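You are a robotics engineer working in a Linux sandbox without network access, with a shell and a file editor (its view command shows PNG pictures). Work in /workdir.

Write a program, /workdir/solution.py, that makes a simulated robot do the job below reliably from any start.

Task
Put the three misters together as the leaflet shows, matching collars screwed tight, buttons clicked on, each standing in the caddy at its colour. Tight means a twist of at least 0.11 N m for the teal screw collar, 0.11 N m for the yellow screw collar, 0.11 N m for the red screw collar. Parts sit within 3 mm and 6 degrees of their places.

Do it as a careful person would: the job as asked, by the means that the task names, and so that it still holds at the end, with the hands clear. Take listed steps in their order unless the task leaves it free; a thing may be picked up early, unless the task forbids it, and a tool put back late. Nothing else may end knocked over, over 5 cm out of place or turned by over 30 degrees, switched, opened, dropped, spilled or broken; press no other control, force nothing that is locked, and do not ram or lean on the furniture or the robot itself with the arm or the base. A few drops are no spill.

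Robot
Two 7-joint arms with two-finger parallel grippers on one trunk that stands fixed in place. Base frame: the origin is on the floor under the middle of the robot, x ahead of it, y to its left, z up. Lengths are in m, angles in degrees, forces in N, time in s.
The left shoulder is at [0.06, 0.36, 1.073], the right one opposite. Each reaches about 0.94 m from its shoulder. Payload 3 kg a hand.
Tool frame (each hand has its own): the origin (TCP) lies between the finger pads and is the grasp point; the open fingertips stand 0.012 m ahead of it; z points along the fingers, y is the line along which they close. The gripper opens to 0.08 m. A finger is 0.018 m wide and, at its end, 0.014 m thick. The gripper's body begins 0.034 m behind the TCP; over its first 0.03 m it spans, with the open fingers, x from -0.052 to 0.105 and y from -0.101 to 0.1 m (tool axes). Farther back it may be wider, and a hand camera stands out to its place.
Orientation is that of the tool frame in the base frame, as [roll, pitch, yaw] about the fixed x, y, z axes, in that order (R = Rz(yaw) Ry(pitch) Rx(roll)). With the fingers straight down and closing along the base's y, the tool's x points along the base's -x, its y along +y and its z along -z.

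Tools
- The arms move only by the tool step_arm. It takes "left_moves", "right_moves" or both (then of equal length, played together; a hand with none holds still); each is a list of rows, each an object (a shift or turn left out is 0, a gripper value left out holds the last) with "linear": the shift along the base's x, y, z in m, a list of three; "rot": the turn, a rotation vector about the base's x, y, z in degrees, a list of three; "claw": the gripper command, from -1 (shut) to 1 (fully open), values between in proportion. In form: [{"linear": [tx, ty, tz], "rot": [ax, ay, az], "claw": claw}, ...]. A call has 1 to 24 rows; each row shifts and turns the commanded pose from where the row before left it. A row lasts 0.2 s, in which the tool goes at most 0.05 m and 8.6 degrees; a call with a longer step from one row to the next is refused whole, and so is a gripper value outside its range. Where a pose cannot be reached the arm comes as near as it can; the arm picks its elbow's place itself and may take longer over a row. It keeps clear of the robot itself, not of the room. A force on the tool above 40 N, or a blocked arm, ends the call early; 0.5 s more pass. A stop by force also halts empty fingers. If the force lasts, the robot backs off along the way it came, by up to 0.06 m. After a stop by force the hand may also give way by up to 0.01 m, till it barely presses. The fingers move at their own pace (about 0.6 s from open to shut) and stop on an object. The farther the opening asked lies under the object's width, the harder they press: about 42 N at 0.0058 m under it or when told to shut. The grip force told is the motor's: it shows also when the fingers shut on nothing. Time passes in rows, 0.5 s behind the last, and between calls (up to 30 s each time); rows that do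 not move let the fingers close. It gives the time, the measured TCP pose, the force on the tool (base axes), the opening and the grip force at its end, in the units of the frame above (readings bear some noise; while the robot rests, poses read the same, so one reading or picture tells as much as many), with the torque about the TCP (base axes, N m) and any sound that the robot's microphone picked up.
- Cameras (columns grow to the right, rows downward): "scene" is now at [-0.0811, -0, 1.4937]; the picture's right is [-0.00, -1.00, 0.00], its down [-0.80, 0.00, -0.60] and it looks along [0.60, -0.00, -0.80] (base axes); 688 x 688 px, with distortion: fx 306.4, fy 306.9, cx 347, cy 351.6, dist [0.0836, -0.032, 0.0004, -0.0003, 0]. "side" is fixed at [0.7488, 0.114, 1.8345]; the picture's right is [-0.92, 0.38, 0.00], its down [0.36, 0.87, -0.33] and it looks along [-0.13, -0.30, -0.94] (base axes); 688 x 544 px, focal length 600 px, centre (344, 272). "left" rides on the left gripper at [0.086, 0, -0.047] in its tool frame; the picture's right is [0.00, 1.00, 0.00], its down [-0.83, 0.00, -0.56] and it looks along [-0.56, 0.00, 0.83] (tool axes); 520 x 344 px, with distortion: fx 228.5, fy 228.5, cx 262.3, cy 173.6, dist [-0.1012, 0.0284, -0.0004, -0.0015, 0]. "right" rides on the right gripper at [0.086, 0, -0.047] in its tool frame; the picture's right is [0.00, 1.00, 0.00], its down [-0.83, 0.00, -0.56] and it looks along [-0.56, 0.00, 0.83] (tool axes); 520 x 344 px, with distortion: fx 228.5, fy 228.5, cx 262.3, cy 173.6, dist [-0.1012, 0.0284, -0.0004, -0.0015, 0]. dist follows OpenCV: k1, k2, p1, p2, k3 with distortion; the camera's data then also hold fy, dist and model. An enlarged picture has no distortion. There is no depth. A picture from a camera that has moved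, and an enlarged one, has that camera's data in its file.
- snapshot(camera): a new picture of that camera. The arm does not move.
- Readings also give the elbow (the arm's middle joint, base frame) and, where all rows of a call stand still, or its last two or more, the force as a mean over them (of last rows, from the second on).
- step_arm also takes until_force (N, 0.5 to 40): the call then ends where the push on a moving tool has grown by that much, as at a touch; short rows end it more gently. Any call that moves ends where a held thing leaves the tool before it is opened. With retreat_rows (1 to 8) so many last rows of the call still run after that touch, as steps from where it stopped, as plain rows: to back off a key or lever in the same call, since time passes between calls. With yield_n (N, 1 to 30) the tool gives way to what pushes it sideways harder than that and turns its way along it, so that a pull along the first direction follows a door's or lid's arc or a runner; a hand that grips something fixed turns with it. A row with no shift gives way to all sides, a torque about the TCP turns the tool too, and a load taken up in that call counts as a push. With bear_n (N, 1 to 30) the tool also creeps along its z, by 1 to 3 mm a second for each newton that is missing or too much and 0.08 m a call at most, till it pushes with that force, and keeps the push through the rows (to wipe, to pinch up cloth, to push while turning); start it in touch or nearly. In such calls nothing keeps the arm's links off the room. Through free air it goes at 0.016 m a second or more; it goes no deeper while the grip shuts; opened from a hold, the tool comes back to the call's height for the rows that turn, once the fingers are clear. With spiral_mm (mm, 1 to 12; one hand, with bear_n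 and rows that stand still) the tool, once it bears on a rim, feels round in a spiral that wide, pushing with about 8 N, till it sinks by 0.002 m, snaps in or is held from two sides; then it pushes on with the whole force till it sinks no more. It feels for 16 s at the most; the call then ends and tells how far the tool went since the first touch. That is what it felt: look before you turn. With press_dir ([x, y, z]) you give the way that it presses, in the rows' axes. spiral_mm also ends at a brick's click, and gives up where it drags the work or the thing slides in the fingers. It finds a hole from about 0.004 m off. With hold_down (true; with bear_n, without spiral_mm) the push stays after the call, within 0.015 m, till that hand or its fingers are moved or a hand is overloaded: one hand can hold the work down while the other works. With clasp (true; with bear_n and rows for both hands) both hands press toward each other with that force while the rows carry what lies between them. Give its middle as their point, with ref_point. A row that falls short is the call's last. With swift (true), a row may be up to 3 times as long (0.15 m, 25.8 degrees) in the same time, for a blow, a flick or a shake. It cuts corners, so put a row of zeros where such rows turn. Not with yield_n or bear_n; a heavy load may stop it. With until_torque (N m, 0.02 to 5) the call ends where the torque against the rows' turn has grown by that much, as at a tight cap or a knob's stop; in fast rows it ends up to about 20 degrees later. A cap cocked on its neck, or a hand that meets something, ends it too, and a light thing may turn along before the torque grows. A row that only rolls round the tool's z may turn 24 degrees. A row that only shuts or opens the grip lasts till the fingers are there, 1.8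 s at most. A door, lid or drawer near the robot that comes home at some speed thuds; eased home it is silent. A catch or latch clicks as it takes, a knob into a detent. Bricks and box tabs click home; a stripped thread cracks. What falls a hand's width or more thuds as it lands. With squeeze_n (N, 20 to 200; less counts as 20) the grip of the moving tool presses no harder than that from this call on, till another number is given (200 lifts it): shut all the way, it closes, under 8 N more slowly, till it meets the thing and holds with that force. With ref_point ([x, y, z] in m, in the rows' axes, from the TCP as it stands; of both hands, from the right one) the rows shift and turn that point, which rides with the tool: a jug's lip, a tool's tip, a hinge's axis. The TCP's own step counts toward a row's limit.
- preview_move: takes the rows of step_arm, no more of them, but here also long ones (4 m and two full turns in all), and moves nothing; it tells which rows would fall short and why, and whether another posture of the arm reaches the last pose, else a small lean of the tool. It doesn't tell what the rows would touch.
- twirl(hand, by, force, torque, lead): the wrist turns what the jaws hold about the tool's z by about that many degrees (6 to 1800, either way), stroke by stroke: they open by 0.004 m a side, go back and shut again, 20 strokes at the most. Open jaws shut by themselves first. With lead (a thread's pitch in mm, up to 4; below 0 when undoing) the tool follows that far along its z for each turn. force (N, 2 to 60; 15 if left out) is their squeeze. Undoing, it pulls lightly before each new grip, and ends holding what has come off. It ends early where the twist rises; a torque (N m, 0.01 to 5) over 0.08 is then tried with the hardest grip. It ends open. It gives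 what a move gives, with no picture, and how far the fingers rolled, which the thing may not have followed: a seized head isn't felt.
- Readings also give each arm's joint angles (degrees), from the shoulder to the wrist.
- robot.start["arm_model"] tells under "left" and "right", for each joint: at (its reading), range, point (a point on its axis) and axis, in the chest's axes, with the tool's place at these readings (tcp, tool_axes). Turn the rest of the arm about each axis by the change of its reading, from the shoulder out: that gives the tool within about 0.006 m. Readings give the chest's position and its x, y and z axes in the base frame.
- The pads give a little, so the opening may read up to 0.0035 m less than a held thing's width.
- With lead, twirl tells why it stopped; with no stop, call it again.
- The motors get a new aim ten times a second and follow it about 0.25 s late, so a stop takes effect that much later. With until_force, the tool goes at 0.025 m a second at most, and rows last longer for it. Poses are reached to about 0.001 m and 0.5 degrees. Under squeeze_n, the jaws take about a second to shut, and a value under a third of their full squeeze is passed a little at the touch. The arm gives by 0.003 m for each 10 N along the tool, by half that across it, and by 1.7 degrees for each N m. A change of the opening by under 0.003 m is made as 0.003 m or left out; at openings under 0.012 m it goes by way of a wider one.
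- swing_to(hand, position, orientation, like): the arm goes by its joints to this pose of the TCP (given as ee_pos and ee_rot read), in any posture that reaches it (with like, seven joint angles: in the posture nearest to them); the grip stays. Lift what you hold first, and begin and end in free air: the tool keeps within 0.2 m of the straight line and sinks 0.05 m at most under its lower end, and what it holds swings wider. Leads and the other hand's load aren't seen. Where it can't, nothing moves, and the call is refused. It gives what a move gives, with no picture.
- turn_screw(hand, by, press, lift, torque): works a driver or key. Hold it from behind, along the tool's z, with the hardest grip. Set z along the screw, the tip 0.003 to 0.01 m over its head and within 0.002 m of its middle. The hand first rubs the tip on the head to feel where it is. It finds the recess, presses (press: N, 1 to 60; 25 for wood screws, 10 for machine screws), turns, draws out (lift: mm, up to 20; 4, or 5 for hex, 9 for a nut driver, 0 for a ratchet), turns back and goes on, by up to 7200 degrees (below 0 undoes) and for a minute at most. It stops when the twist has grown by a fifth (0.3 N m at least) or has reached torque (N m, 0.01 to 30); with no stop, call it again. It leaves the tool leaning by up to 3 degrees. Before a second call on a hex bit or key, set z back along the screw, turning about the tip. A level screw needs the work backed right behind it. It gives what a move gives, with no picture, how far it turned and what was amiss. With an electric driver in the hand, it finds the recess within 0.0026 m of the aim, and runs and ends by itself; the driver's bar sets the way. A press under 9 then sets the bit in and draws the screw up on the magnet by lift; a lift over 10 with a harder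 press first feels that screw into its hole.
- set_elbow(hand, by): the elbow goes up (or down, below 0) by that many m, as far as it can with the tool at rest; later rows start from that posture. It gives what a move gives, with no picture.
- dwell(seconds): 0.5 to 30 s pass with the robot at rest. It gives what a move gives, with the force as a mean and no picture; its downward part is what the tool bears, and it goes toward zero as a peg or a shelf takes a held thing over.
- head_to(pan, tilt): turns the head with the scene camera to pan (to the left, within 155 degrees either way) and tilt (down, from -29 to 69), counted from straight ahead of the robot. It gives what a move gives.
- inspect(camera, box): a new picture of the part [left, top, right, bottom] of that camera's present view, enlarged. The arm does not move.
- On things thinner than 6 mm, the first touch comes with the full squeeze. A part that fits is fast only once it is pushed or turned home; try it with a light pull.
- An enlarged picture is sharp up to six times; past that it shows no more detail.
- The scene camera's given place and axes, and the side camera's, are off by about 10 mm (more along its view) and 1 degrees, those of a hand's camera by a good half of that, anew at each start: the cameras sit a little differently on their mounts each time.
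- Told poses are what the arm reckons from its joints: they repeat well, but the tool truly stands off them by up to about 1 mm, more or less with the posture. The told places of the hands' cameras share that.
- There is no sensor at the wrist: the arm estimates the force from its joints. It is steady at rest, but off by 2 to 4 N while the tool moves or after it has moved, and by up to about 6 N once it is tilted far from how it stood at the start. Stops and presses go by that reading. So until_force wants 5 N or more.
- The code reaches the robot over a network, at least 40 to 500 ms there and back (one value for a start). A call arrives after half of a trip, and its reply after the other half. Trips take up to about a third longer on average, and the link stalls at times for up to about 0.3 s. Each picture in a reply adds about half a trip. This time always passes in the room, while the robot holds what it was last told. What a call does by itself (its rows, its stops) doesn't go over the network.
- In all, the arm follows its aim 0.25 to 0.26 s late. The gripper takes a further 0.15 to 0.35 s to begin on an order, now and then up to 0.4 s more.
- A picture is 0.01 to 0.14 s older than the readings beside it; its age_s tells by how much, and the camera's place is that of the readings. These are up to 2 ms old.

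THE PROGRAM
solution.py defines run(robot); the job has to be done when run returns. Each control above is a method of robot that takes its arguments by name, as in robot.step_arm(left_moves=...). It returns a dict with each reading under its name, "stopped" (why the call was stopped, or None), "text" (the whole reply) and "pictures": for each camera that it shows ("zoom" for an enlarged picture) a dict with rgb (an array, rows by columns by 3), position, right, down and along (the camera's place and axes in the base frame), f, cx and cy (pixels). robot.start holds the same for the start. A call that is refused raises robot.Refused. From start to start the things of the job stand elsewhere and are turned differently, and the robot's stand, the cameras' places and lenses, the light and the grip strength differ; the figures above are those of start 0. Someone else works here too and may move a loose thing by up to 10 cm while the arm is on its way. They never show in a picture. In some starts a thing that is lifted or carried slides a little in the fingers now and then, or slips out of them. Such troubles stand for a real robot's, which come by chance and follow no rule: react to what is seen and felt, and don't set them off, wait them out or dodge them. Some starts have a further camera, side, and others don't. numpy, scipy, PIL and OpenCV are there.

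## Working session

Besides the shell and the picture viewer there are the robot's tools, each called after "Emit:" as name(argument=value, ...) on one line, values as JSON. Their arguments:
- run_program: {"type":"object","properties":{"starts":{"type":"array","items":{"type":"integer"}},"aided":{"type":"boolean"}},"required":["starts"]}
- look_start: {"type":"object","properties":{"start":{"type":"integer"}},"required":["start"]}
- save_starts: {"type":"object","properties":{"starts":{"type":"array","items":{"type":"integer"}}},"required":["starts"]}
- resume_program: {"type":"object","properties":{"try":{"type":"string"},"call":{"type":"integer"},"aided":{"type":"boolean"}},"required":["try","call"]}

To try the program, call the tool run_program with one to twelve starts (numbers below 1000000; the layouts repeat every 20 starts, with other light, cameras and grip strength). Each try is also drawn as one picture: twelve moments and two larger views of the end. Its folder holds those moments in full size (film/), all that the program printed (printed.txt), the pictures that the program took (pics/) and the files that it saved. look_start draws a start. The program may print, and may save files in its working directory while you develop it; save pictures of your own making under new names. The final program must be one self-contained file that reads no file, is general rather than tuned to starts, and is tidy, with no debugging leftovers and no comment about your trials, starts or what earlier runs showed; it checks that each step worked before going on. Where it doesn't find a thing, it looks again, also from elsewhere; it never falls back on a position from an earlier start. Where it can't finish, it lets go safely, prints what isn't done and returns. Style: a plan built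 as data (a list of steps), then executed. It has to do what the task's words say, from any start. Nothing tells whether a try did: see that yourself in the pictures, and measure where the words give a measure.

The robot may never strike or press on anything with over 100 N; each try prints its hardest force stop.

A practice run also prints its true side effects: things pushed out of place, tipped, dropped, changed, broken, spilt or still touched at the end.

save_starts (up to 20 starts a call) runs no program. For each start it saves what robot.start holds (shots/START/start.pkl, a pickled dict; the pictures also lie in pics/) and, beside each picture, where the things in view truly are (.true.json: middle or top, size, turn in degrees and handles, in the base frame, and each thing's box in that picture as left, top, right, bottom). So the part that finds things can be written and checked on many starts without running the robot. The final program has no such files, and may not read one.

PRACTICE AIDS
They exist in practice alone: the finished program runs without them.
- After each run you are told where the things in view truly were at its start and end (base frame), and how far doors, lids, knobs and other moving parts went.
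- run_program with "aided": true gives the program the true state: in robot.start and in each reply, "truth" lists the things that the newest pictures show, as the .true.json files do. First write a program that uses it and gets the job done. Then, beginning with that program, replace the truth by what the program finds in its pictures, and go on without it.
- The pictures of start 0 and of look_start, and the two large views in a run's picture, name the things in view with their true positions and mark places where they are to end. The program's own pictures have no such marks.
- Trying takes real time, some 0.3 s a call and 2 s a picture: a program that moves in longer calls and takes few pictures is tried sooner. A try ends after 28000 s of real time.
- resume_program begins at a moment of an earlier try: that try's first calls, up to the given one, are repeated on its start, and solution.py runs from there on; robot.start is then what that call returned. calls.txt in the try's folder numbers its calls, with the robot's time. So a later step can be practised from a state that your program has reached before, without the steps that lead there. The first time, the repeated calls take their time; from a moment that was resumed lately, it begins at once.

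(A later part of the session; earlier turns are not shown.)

Emit:
run_program(starts=[0,1,2,3,4,5,6,7,8,9], aided=true)

```text
start 0: the program ran to its end; ended at 61 s after 45 calls; force stops 0; side effects: none; picture: runs/016_start0/film.png
truly, at the start (base frame, m): wooden caddy middle [0.599, 0.058, 0.816], turned -54.0 degrees; teal mister bottle middle [0.613, -0.099, 0.849], turned 159.0 degrees; spray pump middle [0.456, 0.138, 0.867], turned -45.0 degrees; yellow mister bottle middle [0.708, -0.079, 0.849], turned 116.0 degrees; spray pump middle [0.488, 0.17, 0.867], turned -45.0 degrees; red mister bottle middle [0.639, -0.196, 0.849], turned 98.0 degrees; spray pump middle [0.52, 0.202, 0.867], turned -45.0 degrees; teal screw collar middle [0.762, -0.031, 0.808], turned -20.0 degrees; spray button middle [0.521, -0.072, 0.807], turned -177.0 degrees; yellow screw collar middle [0.728, -0.299, 0.808], turned -101.0 degrees; spray button middle [0.444, 0.037, 0.807], turned 100.0 degrees; red screw collar middle [0.81, -0.081, 0.808], turned -57.0 degrees; spray button middle [0.582, -0.047, 0.807], turned -78.0 degrees; drying stand middle [0.488, 0.17, 0.85], turned 45.0 degrees; pail's wire loop middle [0.645, 0.352, 0.898], turned to -0.0 degrees (shut 0.0, open 85.0); wide wash brush middle [0.672, 0.467, 0.901], turned -55.0 degrees
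truly, at the end (base frame, m): wooden caddy middle [0.599, 0.058, 0.816], turned -54.0 degrees; teal mister bottle middle [0.613, -0.099, 0.849], turned 159.0 degrees; spray pump middle [0.456, 0.138, 0.867], turned -45.0 degrees; yellow mister bottle middle [0.708, -0.079, 0.849], turned 116.0 degrees; spray pump middle [0.488, 0.17, 0.867], turned -45.0 degrees; red mister bottle middle [0.639, -0.196, 0.849], turned 98.0 degrees; spray pump middle [0.52, 0.202, 0.867], turned -45.0 degrees; teal screw collar middle [0.762, -0.031, 0.808], turned -20.0 degrees; spray button middle [0.521, -0.072, 0.807], turned -177.0 degrees; yellow screw collar middle [0.728, -0.299, 0.808], turned -101.0 degrees; spray button middle [0.444, 0.037, 0.807], turned 100.0 degrees; red screw collar middle [0.81, -0.081, 0.808], turned -57.0 degrees; spray button middle [0.582, -0.047, 0.807], turned -78.0 degrees; pail's wire loop middle [0.645, 0.352, 0.898], turned to -0.0 degrees (shut 0.0, open 85.0); wide wash brush middle [0.672, 0.467, 0.901], turned -55.0 degrees; black flat brush middle [0.691, 0.481, 0.902], turned -48.0 degrees
truly, parts that move: pail's wire loop turns from 0 (shut) to 85 (open) degrees: -0 at the start, -0 to -0 on the way, -0 at the end
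 t 60.9 [0.3994, 0.4199, 1.1997] [-179.8, 0.1, 179.6] F [0.4, -0.1, 0.3] T [0.09, 0.02, -0.05] o 0.0801 0.1 None

start 1: the program ran to its end; ended at 57 s after 45 calls; force stops 0; side effects: none; picture: runs/016_start1/film.png
truly, at the start (base frame, m): wooden caddy middle [0.61, 0.115, 0.816], turned -45.0 degrees; teal mister bottle middle [0.657, -0.151, 0.849], turned 169.0 degrees; spray pump middle [0.456, 0.209, 0.867], turned -45.0 degrees; yellow mister bottle middle [0.757, 0.024, 0.849], turned -70.0 degrees; spray pump middle [0.488, 0.24, 0.867], turned -45.0 degrees; red mister bottle middle [0.609, -0.037, 0.849], turned -164.0 degrees; spray pump middle [0.52, 0.272, 0.867], turned -45.0 degrees; teal screw collar middle [0.803, -0.013, 0.808], turned 33.0 degrees; spray button middle [0.508, 0.114, 0.807], turned 77.0 degrees; yellow screw collar middle [0.716, -0.112, 0.808], turned 87.0 degrees; spray button middle [0.589, 0.036, 0.807], turned 109.0 degrees; red screw collar middle [0.682, -0.013, 0.808], turned 157.0 degrees; spray button middle [0.498, -0.027, 0.807], turned -91.0 degrees; drying stand middle [0.488, 0.24, 0.85], turned 45.0 degrees; pail's wire loop middle [0.645, 0.422, 0.898], turned to -0.0 degrees (shut 0.0, open 85.0); wide wash brush middle [0.672, 0.538, 0.901], turned -55.0 degrees
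truly, at the end (base frame, m): wooden caddy middle [0.61, 0.115, 0.816], turned -45.0 degrees; teal mister bottle middle [0.657, -0.151, 0.849], turned 169.0 degrees; spray pump middle [0.456, 0.209, 0.867], turned -45.0 degrees; yellow mister bottle middle [0.757, 0.024, 0.849], turned -70.0 degrees; spray pump middle [0.488, 0.24, 0.867], turned -45.0 degrees; red mister bottle middle [0.609, -0.037, 0.849], turned -164.0 degrees; spray pump middle [0.52, 0.272, 0.867], turned -45.0 degrees; teal screw collar middle [0.803, -0.013, 0.808], turned 33.0 degrees; spray button middle [0.508, 0.114, 0.807], turned 77.0 degrees; yellow screw collar middle [0.716, -0.112, 0.808], turned 87.0 degrees; spray button middle [0.589, 0.036, 0.807], turned 109.0 degrees; red screw collar middle [0.682, -0.013, 0.808], turned 157.0 degrees; spray button middle [0.498, -0.027, 0.807], turned -91.0 degrees; pail's wire loop middle [0.645, 0.422, 0.898], turned to -0.0 degrees (shut 0.0, open 85.0); drying stand middle [0.488, 0.24, 0.85], turned 45.0 degrees; wide wash brush middle [0.672, 0.538, 0.901], turned -55.0 degrees
truly, parts that move: pail's wire loop turns from 0 (shut) to 85 (open) degrees: -0 at the start, -0 to -0 on the way, -0 at the end
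 t 56.9 [0.3992, 0.4195, 1.2] [-179.6, 0.0, -179.9] F [0.6, -1.9, 1.4] T [0.02, -0.1, 0.03] o 0.08 0.2 None

start 2: the program ran to its end; ended at 65 s after 45 calls; force stops 0; side effects: none; picture: runs/016_start2/film.png
truly, at the start (base frame, m): wooden caddy middle [0.612, -0.029, 0.816], turned -39.0 degrees; teal mister bottle middle [0.68, -0.184, 0.849], turned -49.0 degrees; spray pump middle [0.45, 0.035, 0.867], turned -41.0 degrees; yellow mister bottle middle [0.76, -0.088, 0.849], turned -61.0 degrees; spray pump middle [0.479, 0.069, 0.867], turned -41.0 degrees; red mister bottle middle [0.491, -0.093, 0.849], turned -147.0 degrees; spray pump middle [0.509, 0.103, 0.867], turned -41.0 degrees; teal screw collar middle [0.794, -0.157, 0.808], turned -122.0 degrees; spray button middle [0.41, -0.054, 0.807], turned 20.0 degrees; yellow screw collar middle [0.707, -0.242, 0.808], turned -104.0 degrees; spray button middle [0.581, -0.137, 0.807], turned -22.0 degrees; red screw collar middle [0.756, -0.209, 0.808], turned -34.0 degrees; spray button middle [0.459, -0.041, 0.807], turned -19.0 degrees; pail's wire loop middle [0.645, 0.281, 0.898], turned to -0.0 degrees (shut 0.0, open 85.0); wide wash brush middle [0.672, 0.396, 0.901], turned -55.0 degrees; black flat brush middle [0.691, 0.41, 0.902], turned -48.0 degrees
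truly, at the end (base frame, m): wooden caddy middle [0.612, -0.029, 0.816], turned -39.0 degrees; teal mister bottle middle [0.68, -0.184, 0.849], turned -49.0 degrees; spray pump middle [0.45, 0.035, 0.867], turned -41.0 degrees; yellow mister bottle middle [0.76, -0.088, 0.849], turned -61.0 degrees; spray pump middle [0.479, 0.069, 0.867], turned -41.0 degrees; red mister bottle middle [0.491, -0.093, 0.849], turned -147.0 degrees; spray pump middle [0.509, 0.103, 0.867], turned -41.0 degrees; teal screw collar middle [0.794, -0.157, 0.808], turned -122.0 degrees; spray button middle [0.41, -0.054, 0.807], turned 20.0 degrees; yellow screw collar middle [0.707, -0.242, 0.808], turned -104.0 degrees; spray button middle [0.581, -0.137, 0.807], turned -22.0 degrees; red screw collar middle [0.756, -0.209, 0.808], turned -34.0 degrees; spray button middle [0.459, -0.041, 0.807], turned -19.0 degrees; pail's wire loop middle [0.645, 0.281, 0.898], turned to -0.0 degrees (shut 0.0, open 85.0); black flat brush middle [0.691, 0.41, 0.902], turned -48.0 degrees; wide wash brush middle [0.672, 0.396, 0.901], turned -55.0 degrees
truly, parts that move: pail's wire loop turns from 0 (shut) to 85 (open) degrees: -0 at the start, -0 to -0 on the way, -0 at the end
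 t 64.7 [0.4005, 0.4185, 1.2001] [-179.9, 0.1, 179.6] F [1.8, -0.6, -2.1] T [0.21, -0.03, -0.07] o 0.08 0.1 None

start 3: the program ran to its end; ended at 55 s after 45 calls; force stops 0; side effects: none; picture: runs/016_start3/film.png
truly, at the start (base frame, m): wooden caddy middle [0.577, -0.032, 0.816], turned -51.0 degrees; teal mister bottle middle [0.637, -0.192, 0.849], turned 129.0 degrees; spray pump middle [0.421, 0.032, 0.867], turned -45.0 degrees; yellow mister bottle middle [0.558, -0.173, 0.849], turned -20.0 degrees; spray pump middle [0.453, 0.064, 0.867], turned -45.0 degrees; red mister bottle middle [0.577, -0.259, 0.849], turned -168.0 degrees; spray pump middle [0.484, 0.095, 0.867], turned -45.0 degrees; teal screw collar middle [0.715, -0.15, 0.808], turned -141.0 degrees; spray button middle [0.523, -0.093, 0.807], turned -7.0 degrees; yellow screw collar middle [0.685, -0.267, 0.808], turned 152.0 degrees; spray button middle [0.457, -0.023, 0.807], turned -28.0 degrees; red screw collar middle [0.75, -0.211, 0.808], turned -92.0 degrees; spray button middle [0.438, -0.134, 0.807], turned 125.0 degrees; pail's wire loop middle [0.61, 0.246, 0.898], turned to -0.0 degrees (shut 0.0, open 85.0); wide wash brush middle [0.637, 0.361, 0.901], turned -55.0 degrees; black flat brush middle [0.656, 0.375, 0.902], turned -48.0 degrees
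truly, at the end (base frame, m): wooden caddy middle [0.577, -0.032, 0.816], turned -51.0 degrees; teal mister bottle middle [0.637, -0.192, 0.849], turned 129.0 degrees; spray pump middle [0.421, 0.032, 0.867], turned -45.0 degrees; yellow mister bottle middle [0.558, -0.173, 0.849], turned -20.0 degrees; spray pump middle [0.453, 0.064, 0.867], turned -45.0 degrees; red mister bottle middle [0.577, -0.259, 0.849], turned -168.0 degrees; spray pump middle [0.484, 0.095, 0.867], turned -45.0 degrees; teal screw collar middle [0.715, -0.15, 0.808], turned -141.0 degrees; spray button middle [0.523, -0.093, 0.807], turned -7.0 degrees; yellow screw collar middle [0.685, -0.267, 0.808], turned 152.0 degrees; spray button middle [0.457, -0.023, 0.807], turned -28.0 degrees; red screw collar middle [0.75, -0.211, 0.808], turned -92.0 degrees; spray button middle [0.438, -0.134, 0.807], turned 125.0 degrees; black flat brush middle [0.656, 0.375, 0.902], turned -48.0 degrees; pail's wire loop middle [0.61, 0.246, 0.898], turned to -0.0 degrees (shut 0.0, open 85.0); wide wash brush middle [0.637, 0.361, 0.901], turned -55.0 degrees
truly, parts that move: pail's wire loop turns from 0 (shut) to 85 (open) degrees: -0 at the start, -0 to -0 on the way, -0 at the end
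 t 55.0 [0.3999, 0.4197, 1.1994] [179.8, -0.1, 179.8] F [0.5, -1.1, -0.6] T [0.22, -0.09, 0.03] o 0.0802 0.0 None

start 4: the program ran to its end; ended at 54 s after 45 calls; force stops 0; side effects: none; picture: runs/016_start4/film.png
truly, at the start (base frame, m): wooden caddy middle [0.654, 0.12, 0.816], turned -36.0 degrees; teal mister bottle middle [0.679, -0.059, 0.849], turned -48.0 degrees; spray pump middle [0.491, 0.173, 0.867], turned -45.0 degrees; yellow mister bottle middle [0.791, 0.009, 0.849], turned 164.0 degrees; spray pump middle [0.523, 0.205, 0.867], turned -45.0 degrees; red mister bottle middle [0.644, -0.12, 0.849], turned 159.0 degrees; spray pump middle [0.555, 0.237, 0.867], turned -45.0 degrees; teal screw collar middle [0.719, -0.129, 0.808], turned -120.0 degrees; spray button middle [0.439, 0.09, 0.807], turned 131.0 degrees; yellow screw collar middle [0.689, -0.197, 0.808], turned 64.0 degrees; spray button middle [0.564, 0.055, 0.807], turned -106.0 degrees; red screw collar middle [0.885, -0.063, 0.808], turned -32.0 degrees; spray button middle [0.582, -0.016, 0.807], turned -162.0 degrees; drying stand middle [0.523, 0.205, 0.85], turned 45.0 degrees; pail's wire loop middle [0.68, 0.387, 0.898], turned to -0.0 degrees (shut 0.0, open 85.0); wide wash brush middle [0.708, 0.502, 0.901], turned -55.0 degrees
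truly, at the end (base frame, m): wooden caddy middle [0.654, 0.12, 0.816], turned -36.0 degrees; teal mister bottle middle [0.679, -0.059, 0.849], turned -48.0 degrees; spray pump middle [0.491, 0.173, 0.867], turned -45.0 degrees; yellow mister bottle middle [0.791, 0.009, 0.849], turned 164.0 degrees; spray pump middle [0.523, 0.205, 0.867], turned -45.0 degrees; red mister bottle middle [0.644, -0.12, 0.849], turned 159.0 degrees; spray pump middle [0.555, 0.237, 0.867], turned -45.0 degrees; teal screw collar middle [0.719, -0.129, 0.808], turned -120.0 degrees; spray button middle [0.439, 0.09, 0.807], turned 131.0 degrees; yellow screw collar middle [0.689, -0.197, 0.808], turned 64.0 degrees; spray button middle [0.564, 0.055, 0.807], turned -106.0 degrees; red screw collar middle [0.885, -0.063, 0.808], turned -32.0 degrees; spray button middle [0.582, -0.016, 0.807], turned -162.0 degrees; pail's wire loop middle [0.68, 0.387, 0.898], turned to -0.0 degrees (shut 0.0, open 85.0); drying stand middle [0.523, 0.205, 0.85], turned 45.0 degrees
truly, parts that move: pail's wire loop turns from 0 (shut) to 85 (open) degrees: -0 at the start, -0 to -0 on the way, -0 at the end
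 t 53.8 [0.4002, 0.4199, 1.1998] [-179.9, 0.0, -179.9] F [0.5, -0.5, 0.5] T [0.01, 0.13, -0.06] o 0.08 0.0 None

start 5: the program ran to its end; ended at 55 s after 45 calls; force stops 0; side effects: none; picture: runs/016_start5/film.png
truly, at the start (base frame, m): wooden caddy middle [0.644, 0.025, 0.816], turned -50.0 degrees; teal mister bottle middle [0.724, -0.111, 0.849], turned -87.0 degrees; spray pump middle [0.513, 0.109, 0.867], turned -44.0 degrees; yellow mister bottle middle [0.525, -0.009, 0.849], turned 112.0 degrees; spray pump middle [0.544, 0.142, 0.867], turned -44.0 degrees; red mister bottle middle [0.59, -0.068, 0.849], turned -3.0 degrees; spray pump middle [0.575, 0.174, 0.867], turned -44.0 degrees; teal screw collar middle [0.781, -0.072, 0.808], turned -10.0 degrees; spray button middle [0.456, 0.041, 0.807], turned 77.0 degrees; yellow screw collar middle [0.689, -0.243, 0.808], turned -27.0 degrees; spray button middle [0.566, -0.137, 0.807], turned -37.0 degrees; red screw collar middle [0.784, -0.143, 0.808], turned -57.0 degrees; spray button middle [0.635, -0.115, 0.807], turned 28.0 degrees; drying stand middle [0.544, 0.142, 0.85], turned 46.0 degrees; pail's wire loop middle [0.68, 0.316, 0.898], turned to -0.0 degrees (shut 0.0, open 85.0); wide wash brush middle [0.708, 0.431, 0.901], turned -55.0 degrees
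truly, at the end (base frame, m): wooden caddy middle [0.644, 0.025, 0.816], turned -50.0 degrees; teal mister bottle middle [0.724, -0.111, 0.849], turned -87.0 degrees; spray pump middle [0.513, 0.109, 0.867], turned -44.0 degrees; yellow mister bottle middle [0.525, -0.009, 0.849], turned 112.0 degrees; spray pump middle [0.544, 0.142, 0.867], turned -44.0 degrees; red mister bottle middle [0.59, -0.068, 0.849], turned -3.0 degrees; spray pump middle [0.575, 0.174, 0.867], turned -44.0 degrees; teal screw collar middle [0.781, -0.072, 0.808], turned -10.0 degrees; spray button middle [0.456, 0.041, 0.807], turned 77.0 degrees; yellow screw collar middle [0.689, -0.243, 0.808], turned -27.0 degrees; spray button middle [0.566, -0.137, 0.807], turned -37.0 degrees; red screw collar middle [0.784, -0.143, 0.808], turned -57.0 degrees; spray button middle [0.635, -0.115, 0.807], turned 28.0 degrees; pail's wire loop middle [0.68, 0.316, 0.898], turned to -0.0 degrees (shut 0.0, open 85.0); wide wash brush middle [0.708, 0.431, 0.901], turned -55.0 degrees
truly, parts that move: pail's wire loop turns from 0 (shut) to 85 (open) degrees: -0 at the start, -0 to -0 on the way, -0 at the end
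 t 55.4 [0.3998, 0.4204, 1.2005] [-179.7, 0.0, 179.9] F [0.0, 0.1, -2.0] T [0.15, 0.0, 0.1] o 0.08 0.0 None

start 6: the program ran to its end; ended at 53 s after 45 calls; force stops 0; side effects: none; picture: runs/016_start6/film.png
truly, at the start (base frame, m): wooden caddy middle [0.589, 0.037, 0.816], turned -39.0 degrees; teal mister bottle middle [0.675, -0.081, 0.849], turned -63.0 degrees; spray pump middle [0.427, 0.103, 0.867], turned -50.0 degrees; yellow mister bottle middle [0.519, -0.083, 0.849], turned -147.0 degrees; spray pump middle [0.462, 0.132, 0.867], turned -50.0 degrees; red mister bottle middle [0.62, -0.146, 0.849], turned 133.0 degrees; spray pump middle [0.496, 0.161, 0.867], turned -50.0 degrees; teal screw collar middle [0.791, -0.126, 0.808], turned 117.0 degrees; spray button middle [0.395, -0.032, 0.807], turned -18.0 degrees; yellow screw collar middle [0.613, -0.225, 0.808], turned -95.0 degrees; spray button middle [0.574, -0.113, 0.807], turned -33.0 degrees; red screw collar middle [0.704, -0.22, 0.808], turned -93.0 degrees; spray button middle [0.709, -0.122, 0.807], turned -151.0 degrees; pail's wire loop middle [0.61, 0.316, 0.898], turned to -0.0 degrees (shut 0.0, open 85.0); wide wash brush middle [0.637, 0.431, 0.901], turned -55.0 degrees; black flat brush middle [0.656, 0.445, 0.902], turned -48.0 degrees
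truly, at the end (base frame, m): wooden caddy middle [0.589, 0.037, 0.816], turned -39.0 degrees; teal mister bottle middle [0.675, -0.081, 0.849], turned -63.0 degrees; spray pump middle [0.427, 0.103, 0.867], turned -50.0 degrees; yellow mister bottle middle [0.519, -0.083, 0.849], turned -147.0 degrees; spray pump middle [0.462, 0.132, 0.867], turned -50.0 degrees; red mister bottle middle [0.62, -0.146, 0.849], turned 133.0 degrees; spray pump middle [0.496, 0.161, 0.867], turned -50.0 degrees; teal screw collar middle [0.791, -0.126, 0.808], turned 117.0 degrees; spray button middle [0.395, -0.032, 0.807], turned -18.0 degrees; yellow screw collar middle [0.613, -0.225, 0.808], turned -95.0 degrees; spray button middle [0.574, -0.113, 0.807], turned -33.0 degrees; red screw collar middle [0.704, -0.22, 0.808], turned -93.0 degrees; spray button middle [0.709, -0.122, 0.807], turned -151.0 degrees; pail's wire loop middle [0.61, 0.316, 0.898], turned to -0.0 degrees (shut 0.0, open 85.0); wide wash brush middle [0.637, 0.431, 0.901], turned -55.0 degrees; black flat brush middle [0.656, 0.445, 0.902], turned -48.0 degrees
truly, parts that move: pail's wire loop turns from 0 (shut) to 85 (open) degrees: -0 at the start, -0 to -0 on the way, -0 at the end
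 t 53.2 [0.4001, 0.419, 1.1995] [-179.8, -0.2, 179.8] F [-0.5, 0.4, 1.0] T [-0.07, -0.03, 0.01] o 0.08 0.0 None

start 7: the program ran to its end; ended at 64 s after 45 calls; force stops 0; side effects: none; picture: runs/016_start7/film.png
truly, at the start (base frame, m): wooden caddy middle [0.558, 0.023, 0.816], turned -56.0 degrees; teal mister bottle middle [0.718, -0.245, 0.849], turned 45.0 degrees; spray pump middle [0.407, 0.087, 0.867], turned -42.0 degrees; yellow mister bottle middle [0.444, -0.095, 0.849], turned 86.0 degrees; spray pump middle [0.437, 0.12, 0.867], turned -42.0 degrees; red mister bottle middle [0.619, -0.137, 0.849], turned 88.0 degrees; spray pump middle [0.468, 0.154, 0.867], turned -42.0 degrees; teal screw collar middle [0.766, -0.182, 0.808], turned -54.0 degrees; spray button middle [0.463, -0.017, 0.807], turned -106.0 degrees; yellow screw collar middle [0.662, -0.285, 0.808], turned -88.0 degrees; spray button middle [0.505, -0.114, 0.807], turned -166.0 degrees; red screw collar middle [0.723, -0.079, 0.808], turned 108.0 degrees; spray button middle [0.593, -0.191, 0.807], turned 12.0 degrees; pail's wire loop middle [0.61, 0.316, 0.898], turned to -0.0 degrees (shut 0.0, open 85.0); wide wash brush middle [0.637, 0.431, 0.901], turned -55.0 degrees; water pail middle [0.673, 0.388, 0.856], turned 135.0 degrees
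truly, at the end (base frame, m): wooden caddy middle [0.558, 0.023, 0.816], turned -56.0 degrees; teal mister bottle middle [0.718, -0.245, 0.849], turned 45.0 degrees; spray pump middle [0.407, 0.087, 0.867], turned -42.0 degrees; yellow mister bottle middle [0.444, -0.095, 0.849], turned 86.0 degrees; spray pump middle [0.437, 0.12, 0.867], turned -42.0 degrees; red mister bottle middle [0.619, -0.137, 0.849], turned 88.0 degrees; spray pump middle [0.468, 0.154, 0.867], turned -42.0 degrees; teal screw collar middle [0.766, -0.182, 0.808], turned -54.0 degrees; spray button middle [0.463, -0.017, 0.807], turned -106.0 degrees; yellow screw collar middle [0.662, -0.285, 0.808], turned -88.0 degrees; spray button middle [0.505, -0.114, 0.807], turned -166.0 degrees; red screw collar middle [0.723, -0.079, 0.808], turned 108.0 degrees; spray button middle [0.593, -0.191, 0.807], turned 12.0 degrees; pail's wire loop middle [0.61, 0.316, 0.898], turned to -0.0 degrees (shut 0.0, open 85.0); wide wash brush middle [0.637, 0.431, 0.901], turned -55.0 degrees; black flat brush middle [0.656, 0.445, 0.902], turned -48.0 degrees
truly, parts that move: pail's wire loop turns from 0 (shut) to 85 (open) degrees: -0 at the start, -0 to -0 on the way, -0 at the end
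 t 63.7 [0.3994, 0.4201, 1.2002] [-179.7, -0.1, 179.6] F [-0.8, 0.1, 0.4] T [0.17, -0.08, -0.09] o 0.0801 0.0 None

start 8: the program ran to its end; ended at 68 s after 45 calls; force stops 0; side effects: none; picture: runs/016_start8/film.png
truly, at the start (base frame, m): wooden caddy middle [0.732, 0.035, 0.816], turned -37.0 degrees; teal mister bottle middle [0.852, -0.067, 0.849], turned -45.0 degrees; spray pump middle [0.57, 0.102, 0.867], turned -49.0 degrees; yellow mister bottle middle [0.717, -0.102, 0.849], turned 61.0 degrees; spray pump middle [0.604, 0.131, 0.867], turned -49.0 degrees; red mister bottle middle [0.587, -0.026, 0.849], turned -27.0 degrees; spray pump middle [0.638, 0.161, 0.867], turned -49.0 degrees; teal screw collar middle [0.922, -0.103, 0.808], turned -77.0 degrees; spray button middle [0.558, -0.072, 0.807], turned 168.0 degrees; yellow screw collar middle [0.825, -0.124, 0.808], turned 111.0 degrees; spray button middle [0.665, -0.027, 0.807], turned 83.0 degrees; red screw collar middle [0.781, -0.242, 0.808], turned -102.0 degrees; spray button middle [0.754, -0.138, 0.807], turned -128.0 degrees; drying stand middle [0.604, 0.131, 0.85], turned 41.0 degrees; pail's wire loop middle [0.751, 0.316, 0.898], turned to -0.0 degrees (shut 0.0, open 85.0); wide wash brush middle [0.778, 0.431, 0.901], turned -55.0 degrees
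truly, at the end (base frame, m): wooden caddy middle [0.732, 0.035, 0.816], turned -37.0 degrees; teal mister bottle middle [0.852, -0.067, 0.849], turned -45.0 degrees; spray pump middle [0.57, 0.102, 0.867], turned -49.0 degrees; yellow mister bottle middle [0.717, -0.102, 0.849], turned 61.0 degrees; spray pump middle [0.604, 0.131, 0.867], turned -49.0 degrees; red mister bottle middle [0.587, -0.026, 0.849], turned -27.0 degrees; spray pump middle [0.638, 0.161, 0.867], turned -49.0 degrees; teal screw collar middle [0.922, -0.103, 0.808], turned -77.0 degrees; spray button middle [0.558, -0.072, 0.807], turned 168.0 degrees; yellow screw collar middle [0.825, -0.124, 0.808], turned 111.0 degrees; spray button middle [0.665, -0.027, 0.807], turned 83.0 degrees; red screw collar middle [0.781, -0.242, 0.808], turned -102.0 degrees; spray button middle [0.754, -0.138, 0.807], turned -128.0 degrees
truly, parts that move: pail's wire loop turns from 0 (shut) to 85 (open) degrees: -0 at the start, -0 to -0 on the way, -0 at the end
 t 67.9 [0.4001, 0.4196, 1.1999] [-179.9, 0.0, 179.7] F [0.2, 0.6, 2.6] T [0.06, -0.03, 0.04] o 0.0799 0.1 None

start 9: the program ran to its end; ended at 57 s after 45 calls; force stops 0; side effects: none; picture: runs/016_start9/film.png
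truly, at the start (base frame, m): wooden caddy middle [0.57, 0.071, 0.816], turned 29.0 degrees; teal mister bottle middle [0.619, -0.134, 0.849], turned -76.0 degrees; spray pump middle [0.4, 0.084, 0.867], turned -49.0 degrees; yellow mister bottle middle [0.455, -0.042, 0.849], turned 123.0 degrees; spray pump middle [0.434, 0.114, 0.867], turned -49.0 degrees; red mister bottle middle [0.521, -0.165, 0.849], turned -62.0 degrees; spray pump middle [0.468, 0.143, 0.867], turned -49.0 degrees; teal screw collar middle [0.716, -0.023, 0.808], turned 130.0 degrees; spray button middle [0.349, 0.014, 0.807], turned -67.0 degrees; yellow screw collar middle [0.655, -0.067, 0.808], turned -64.0 degrees; spray button middle [0.501, -0.081, 0.807], turned -77.0 degrees; red screw collar middle [0.661, -0.256, 0.808], turned -39.0 degrees; spray button middle [0.551, -0.109, 0.807], turned -19.0 degrees; pail's wire loop middle [0.61, 0.316, 0.898], turned to -0.0 degrees (shut 0.0, open 85.0); drying stand middle [0.434, 0.114, 0.85], turned 41.0 degrees; wide wash brush middle [0.637, 0.431, 0.901], turned -55.0 degrees
truly, at the end (base frame, m): wooden caddy middle [0.57, 0.071, 0.816], turned 29.0 degrees; teal mister bottle middle [0.619, -0.134, 0.849], turned -76.0 degrees; spray pump middle [0.4, 0.084, 0.867], turned -49.0 degrees; yellow mister bottle middle [0.455, -0.042, 0.849], turned 123.0 degrees; spray pump middle [0.434, 0.114, 0.867], turned -49.0 degrees; red mister bottle middle [0.521, -0.165, 0.849], turned -62.0 degrees; spray pump middle [0.468, 0.143, 0.867], turned -49.0 degrees; teal screw collar middle [0.716, -0.023, 0.808], turned 130.0 degrees; spray button middle [0.349, 0.014, 0.807], turned -67.0 degrees; yellow screw collar middle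 [0.655, -0.067, 0.808], turned -64.0 degrees; spray button middle [0.501, -0.081, 0.807], turned -77.0 degrees; red screw collar middle [0.661, -0.256, 0.808], turned -39.0 degrees; spray button middle [0.551, -0.109, 0.807], turned -19.0 degrees; pail's wire loop middle [0.61, 0.316, 0.898], turned to -0.0 degrees (shut 0.0, open 85.0); wide wash brush middle [0.637, 0.431, 0.901], turned -55.0 degrees; black flat brush middle [0.656, 0.445, 0.902], turned -48.0 degrees
truly, parts that move: pail's wire loop turns from 0 (shut) to 85 (open) degrees: -0 at the start, -0 to -0 on the way, -0 at the end
 t 56.5 [0.4003, 0.419, 1.1994] [-179.8, -0.3, 179.9] F [0.4, -3.1, -0.7] T [0.31, 0.15, -0.15] o 0.08 0.1 None
```

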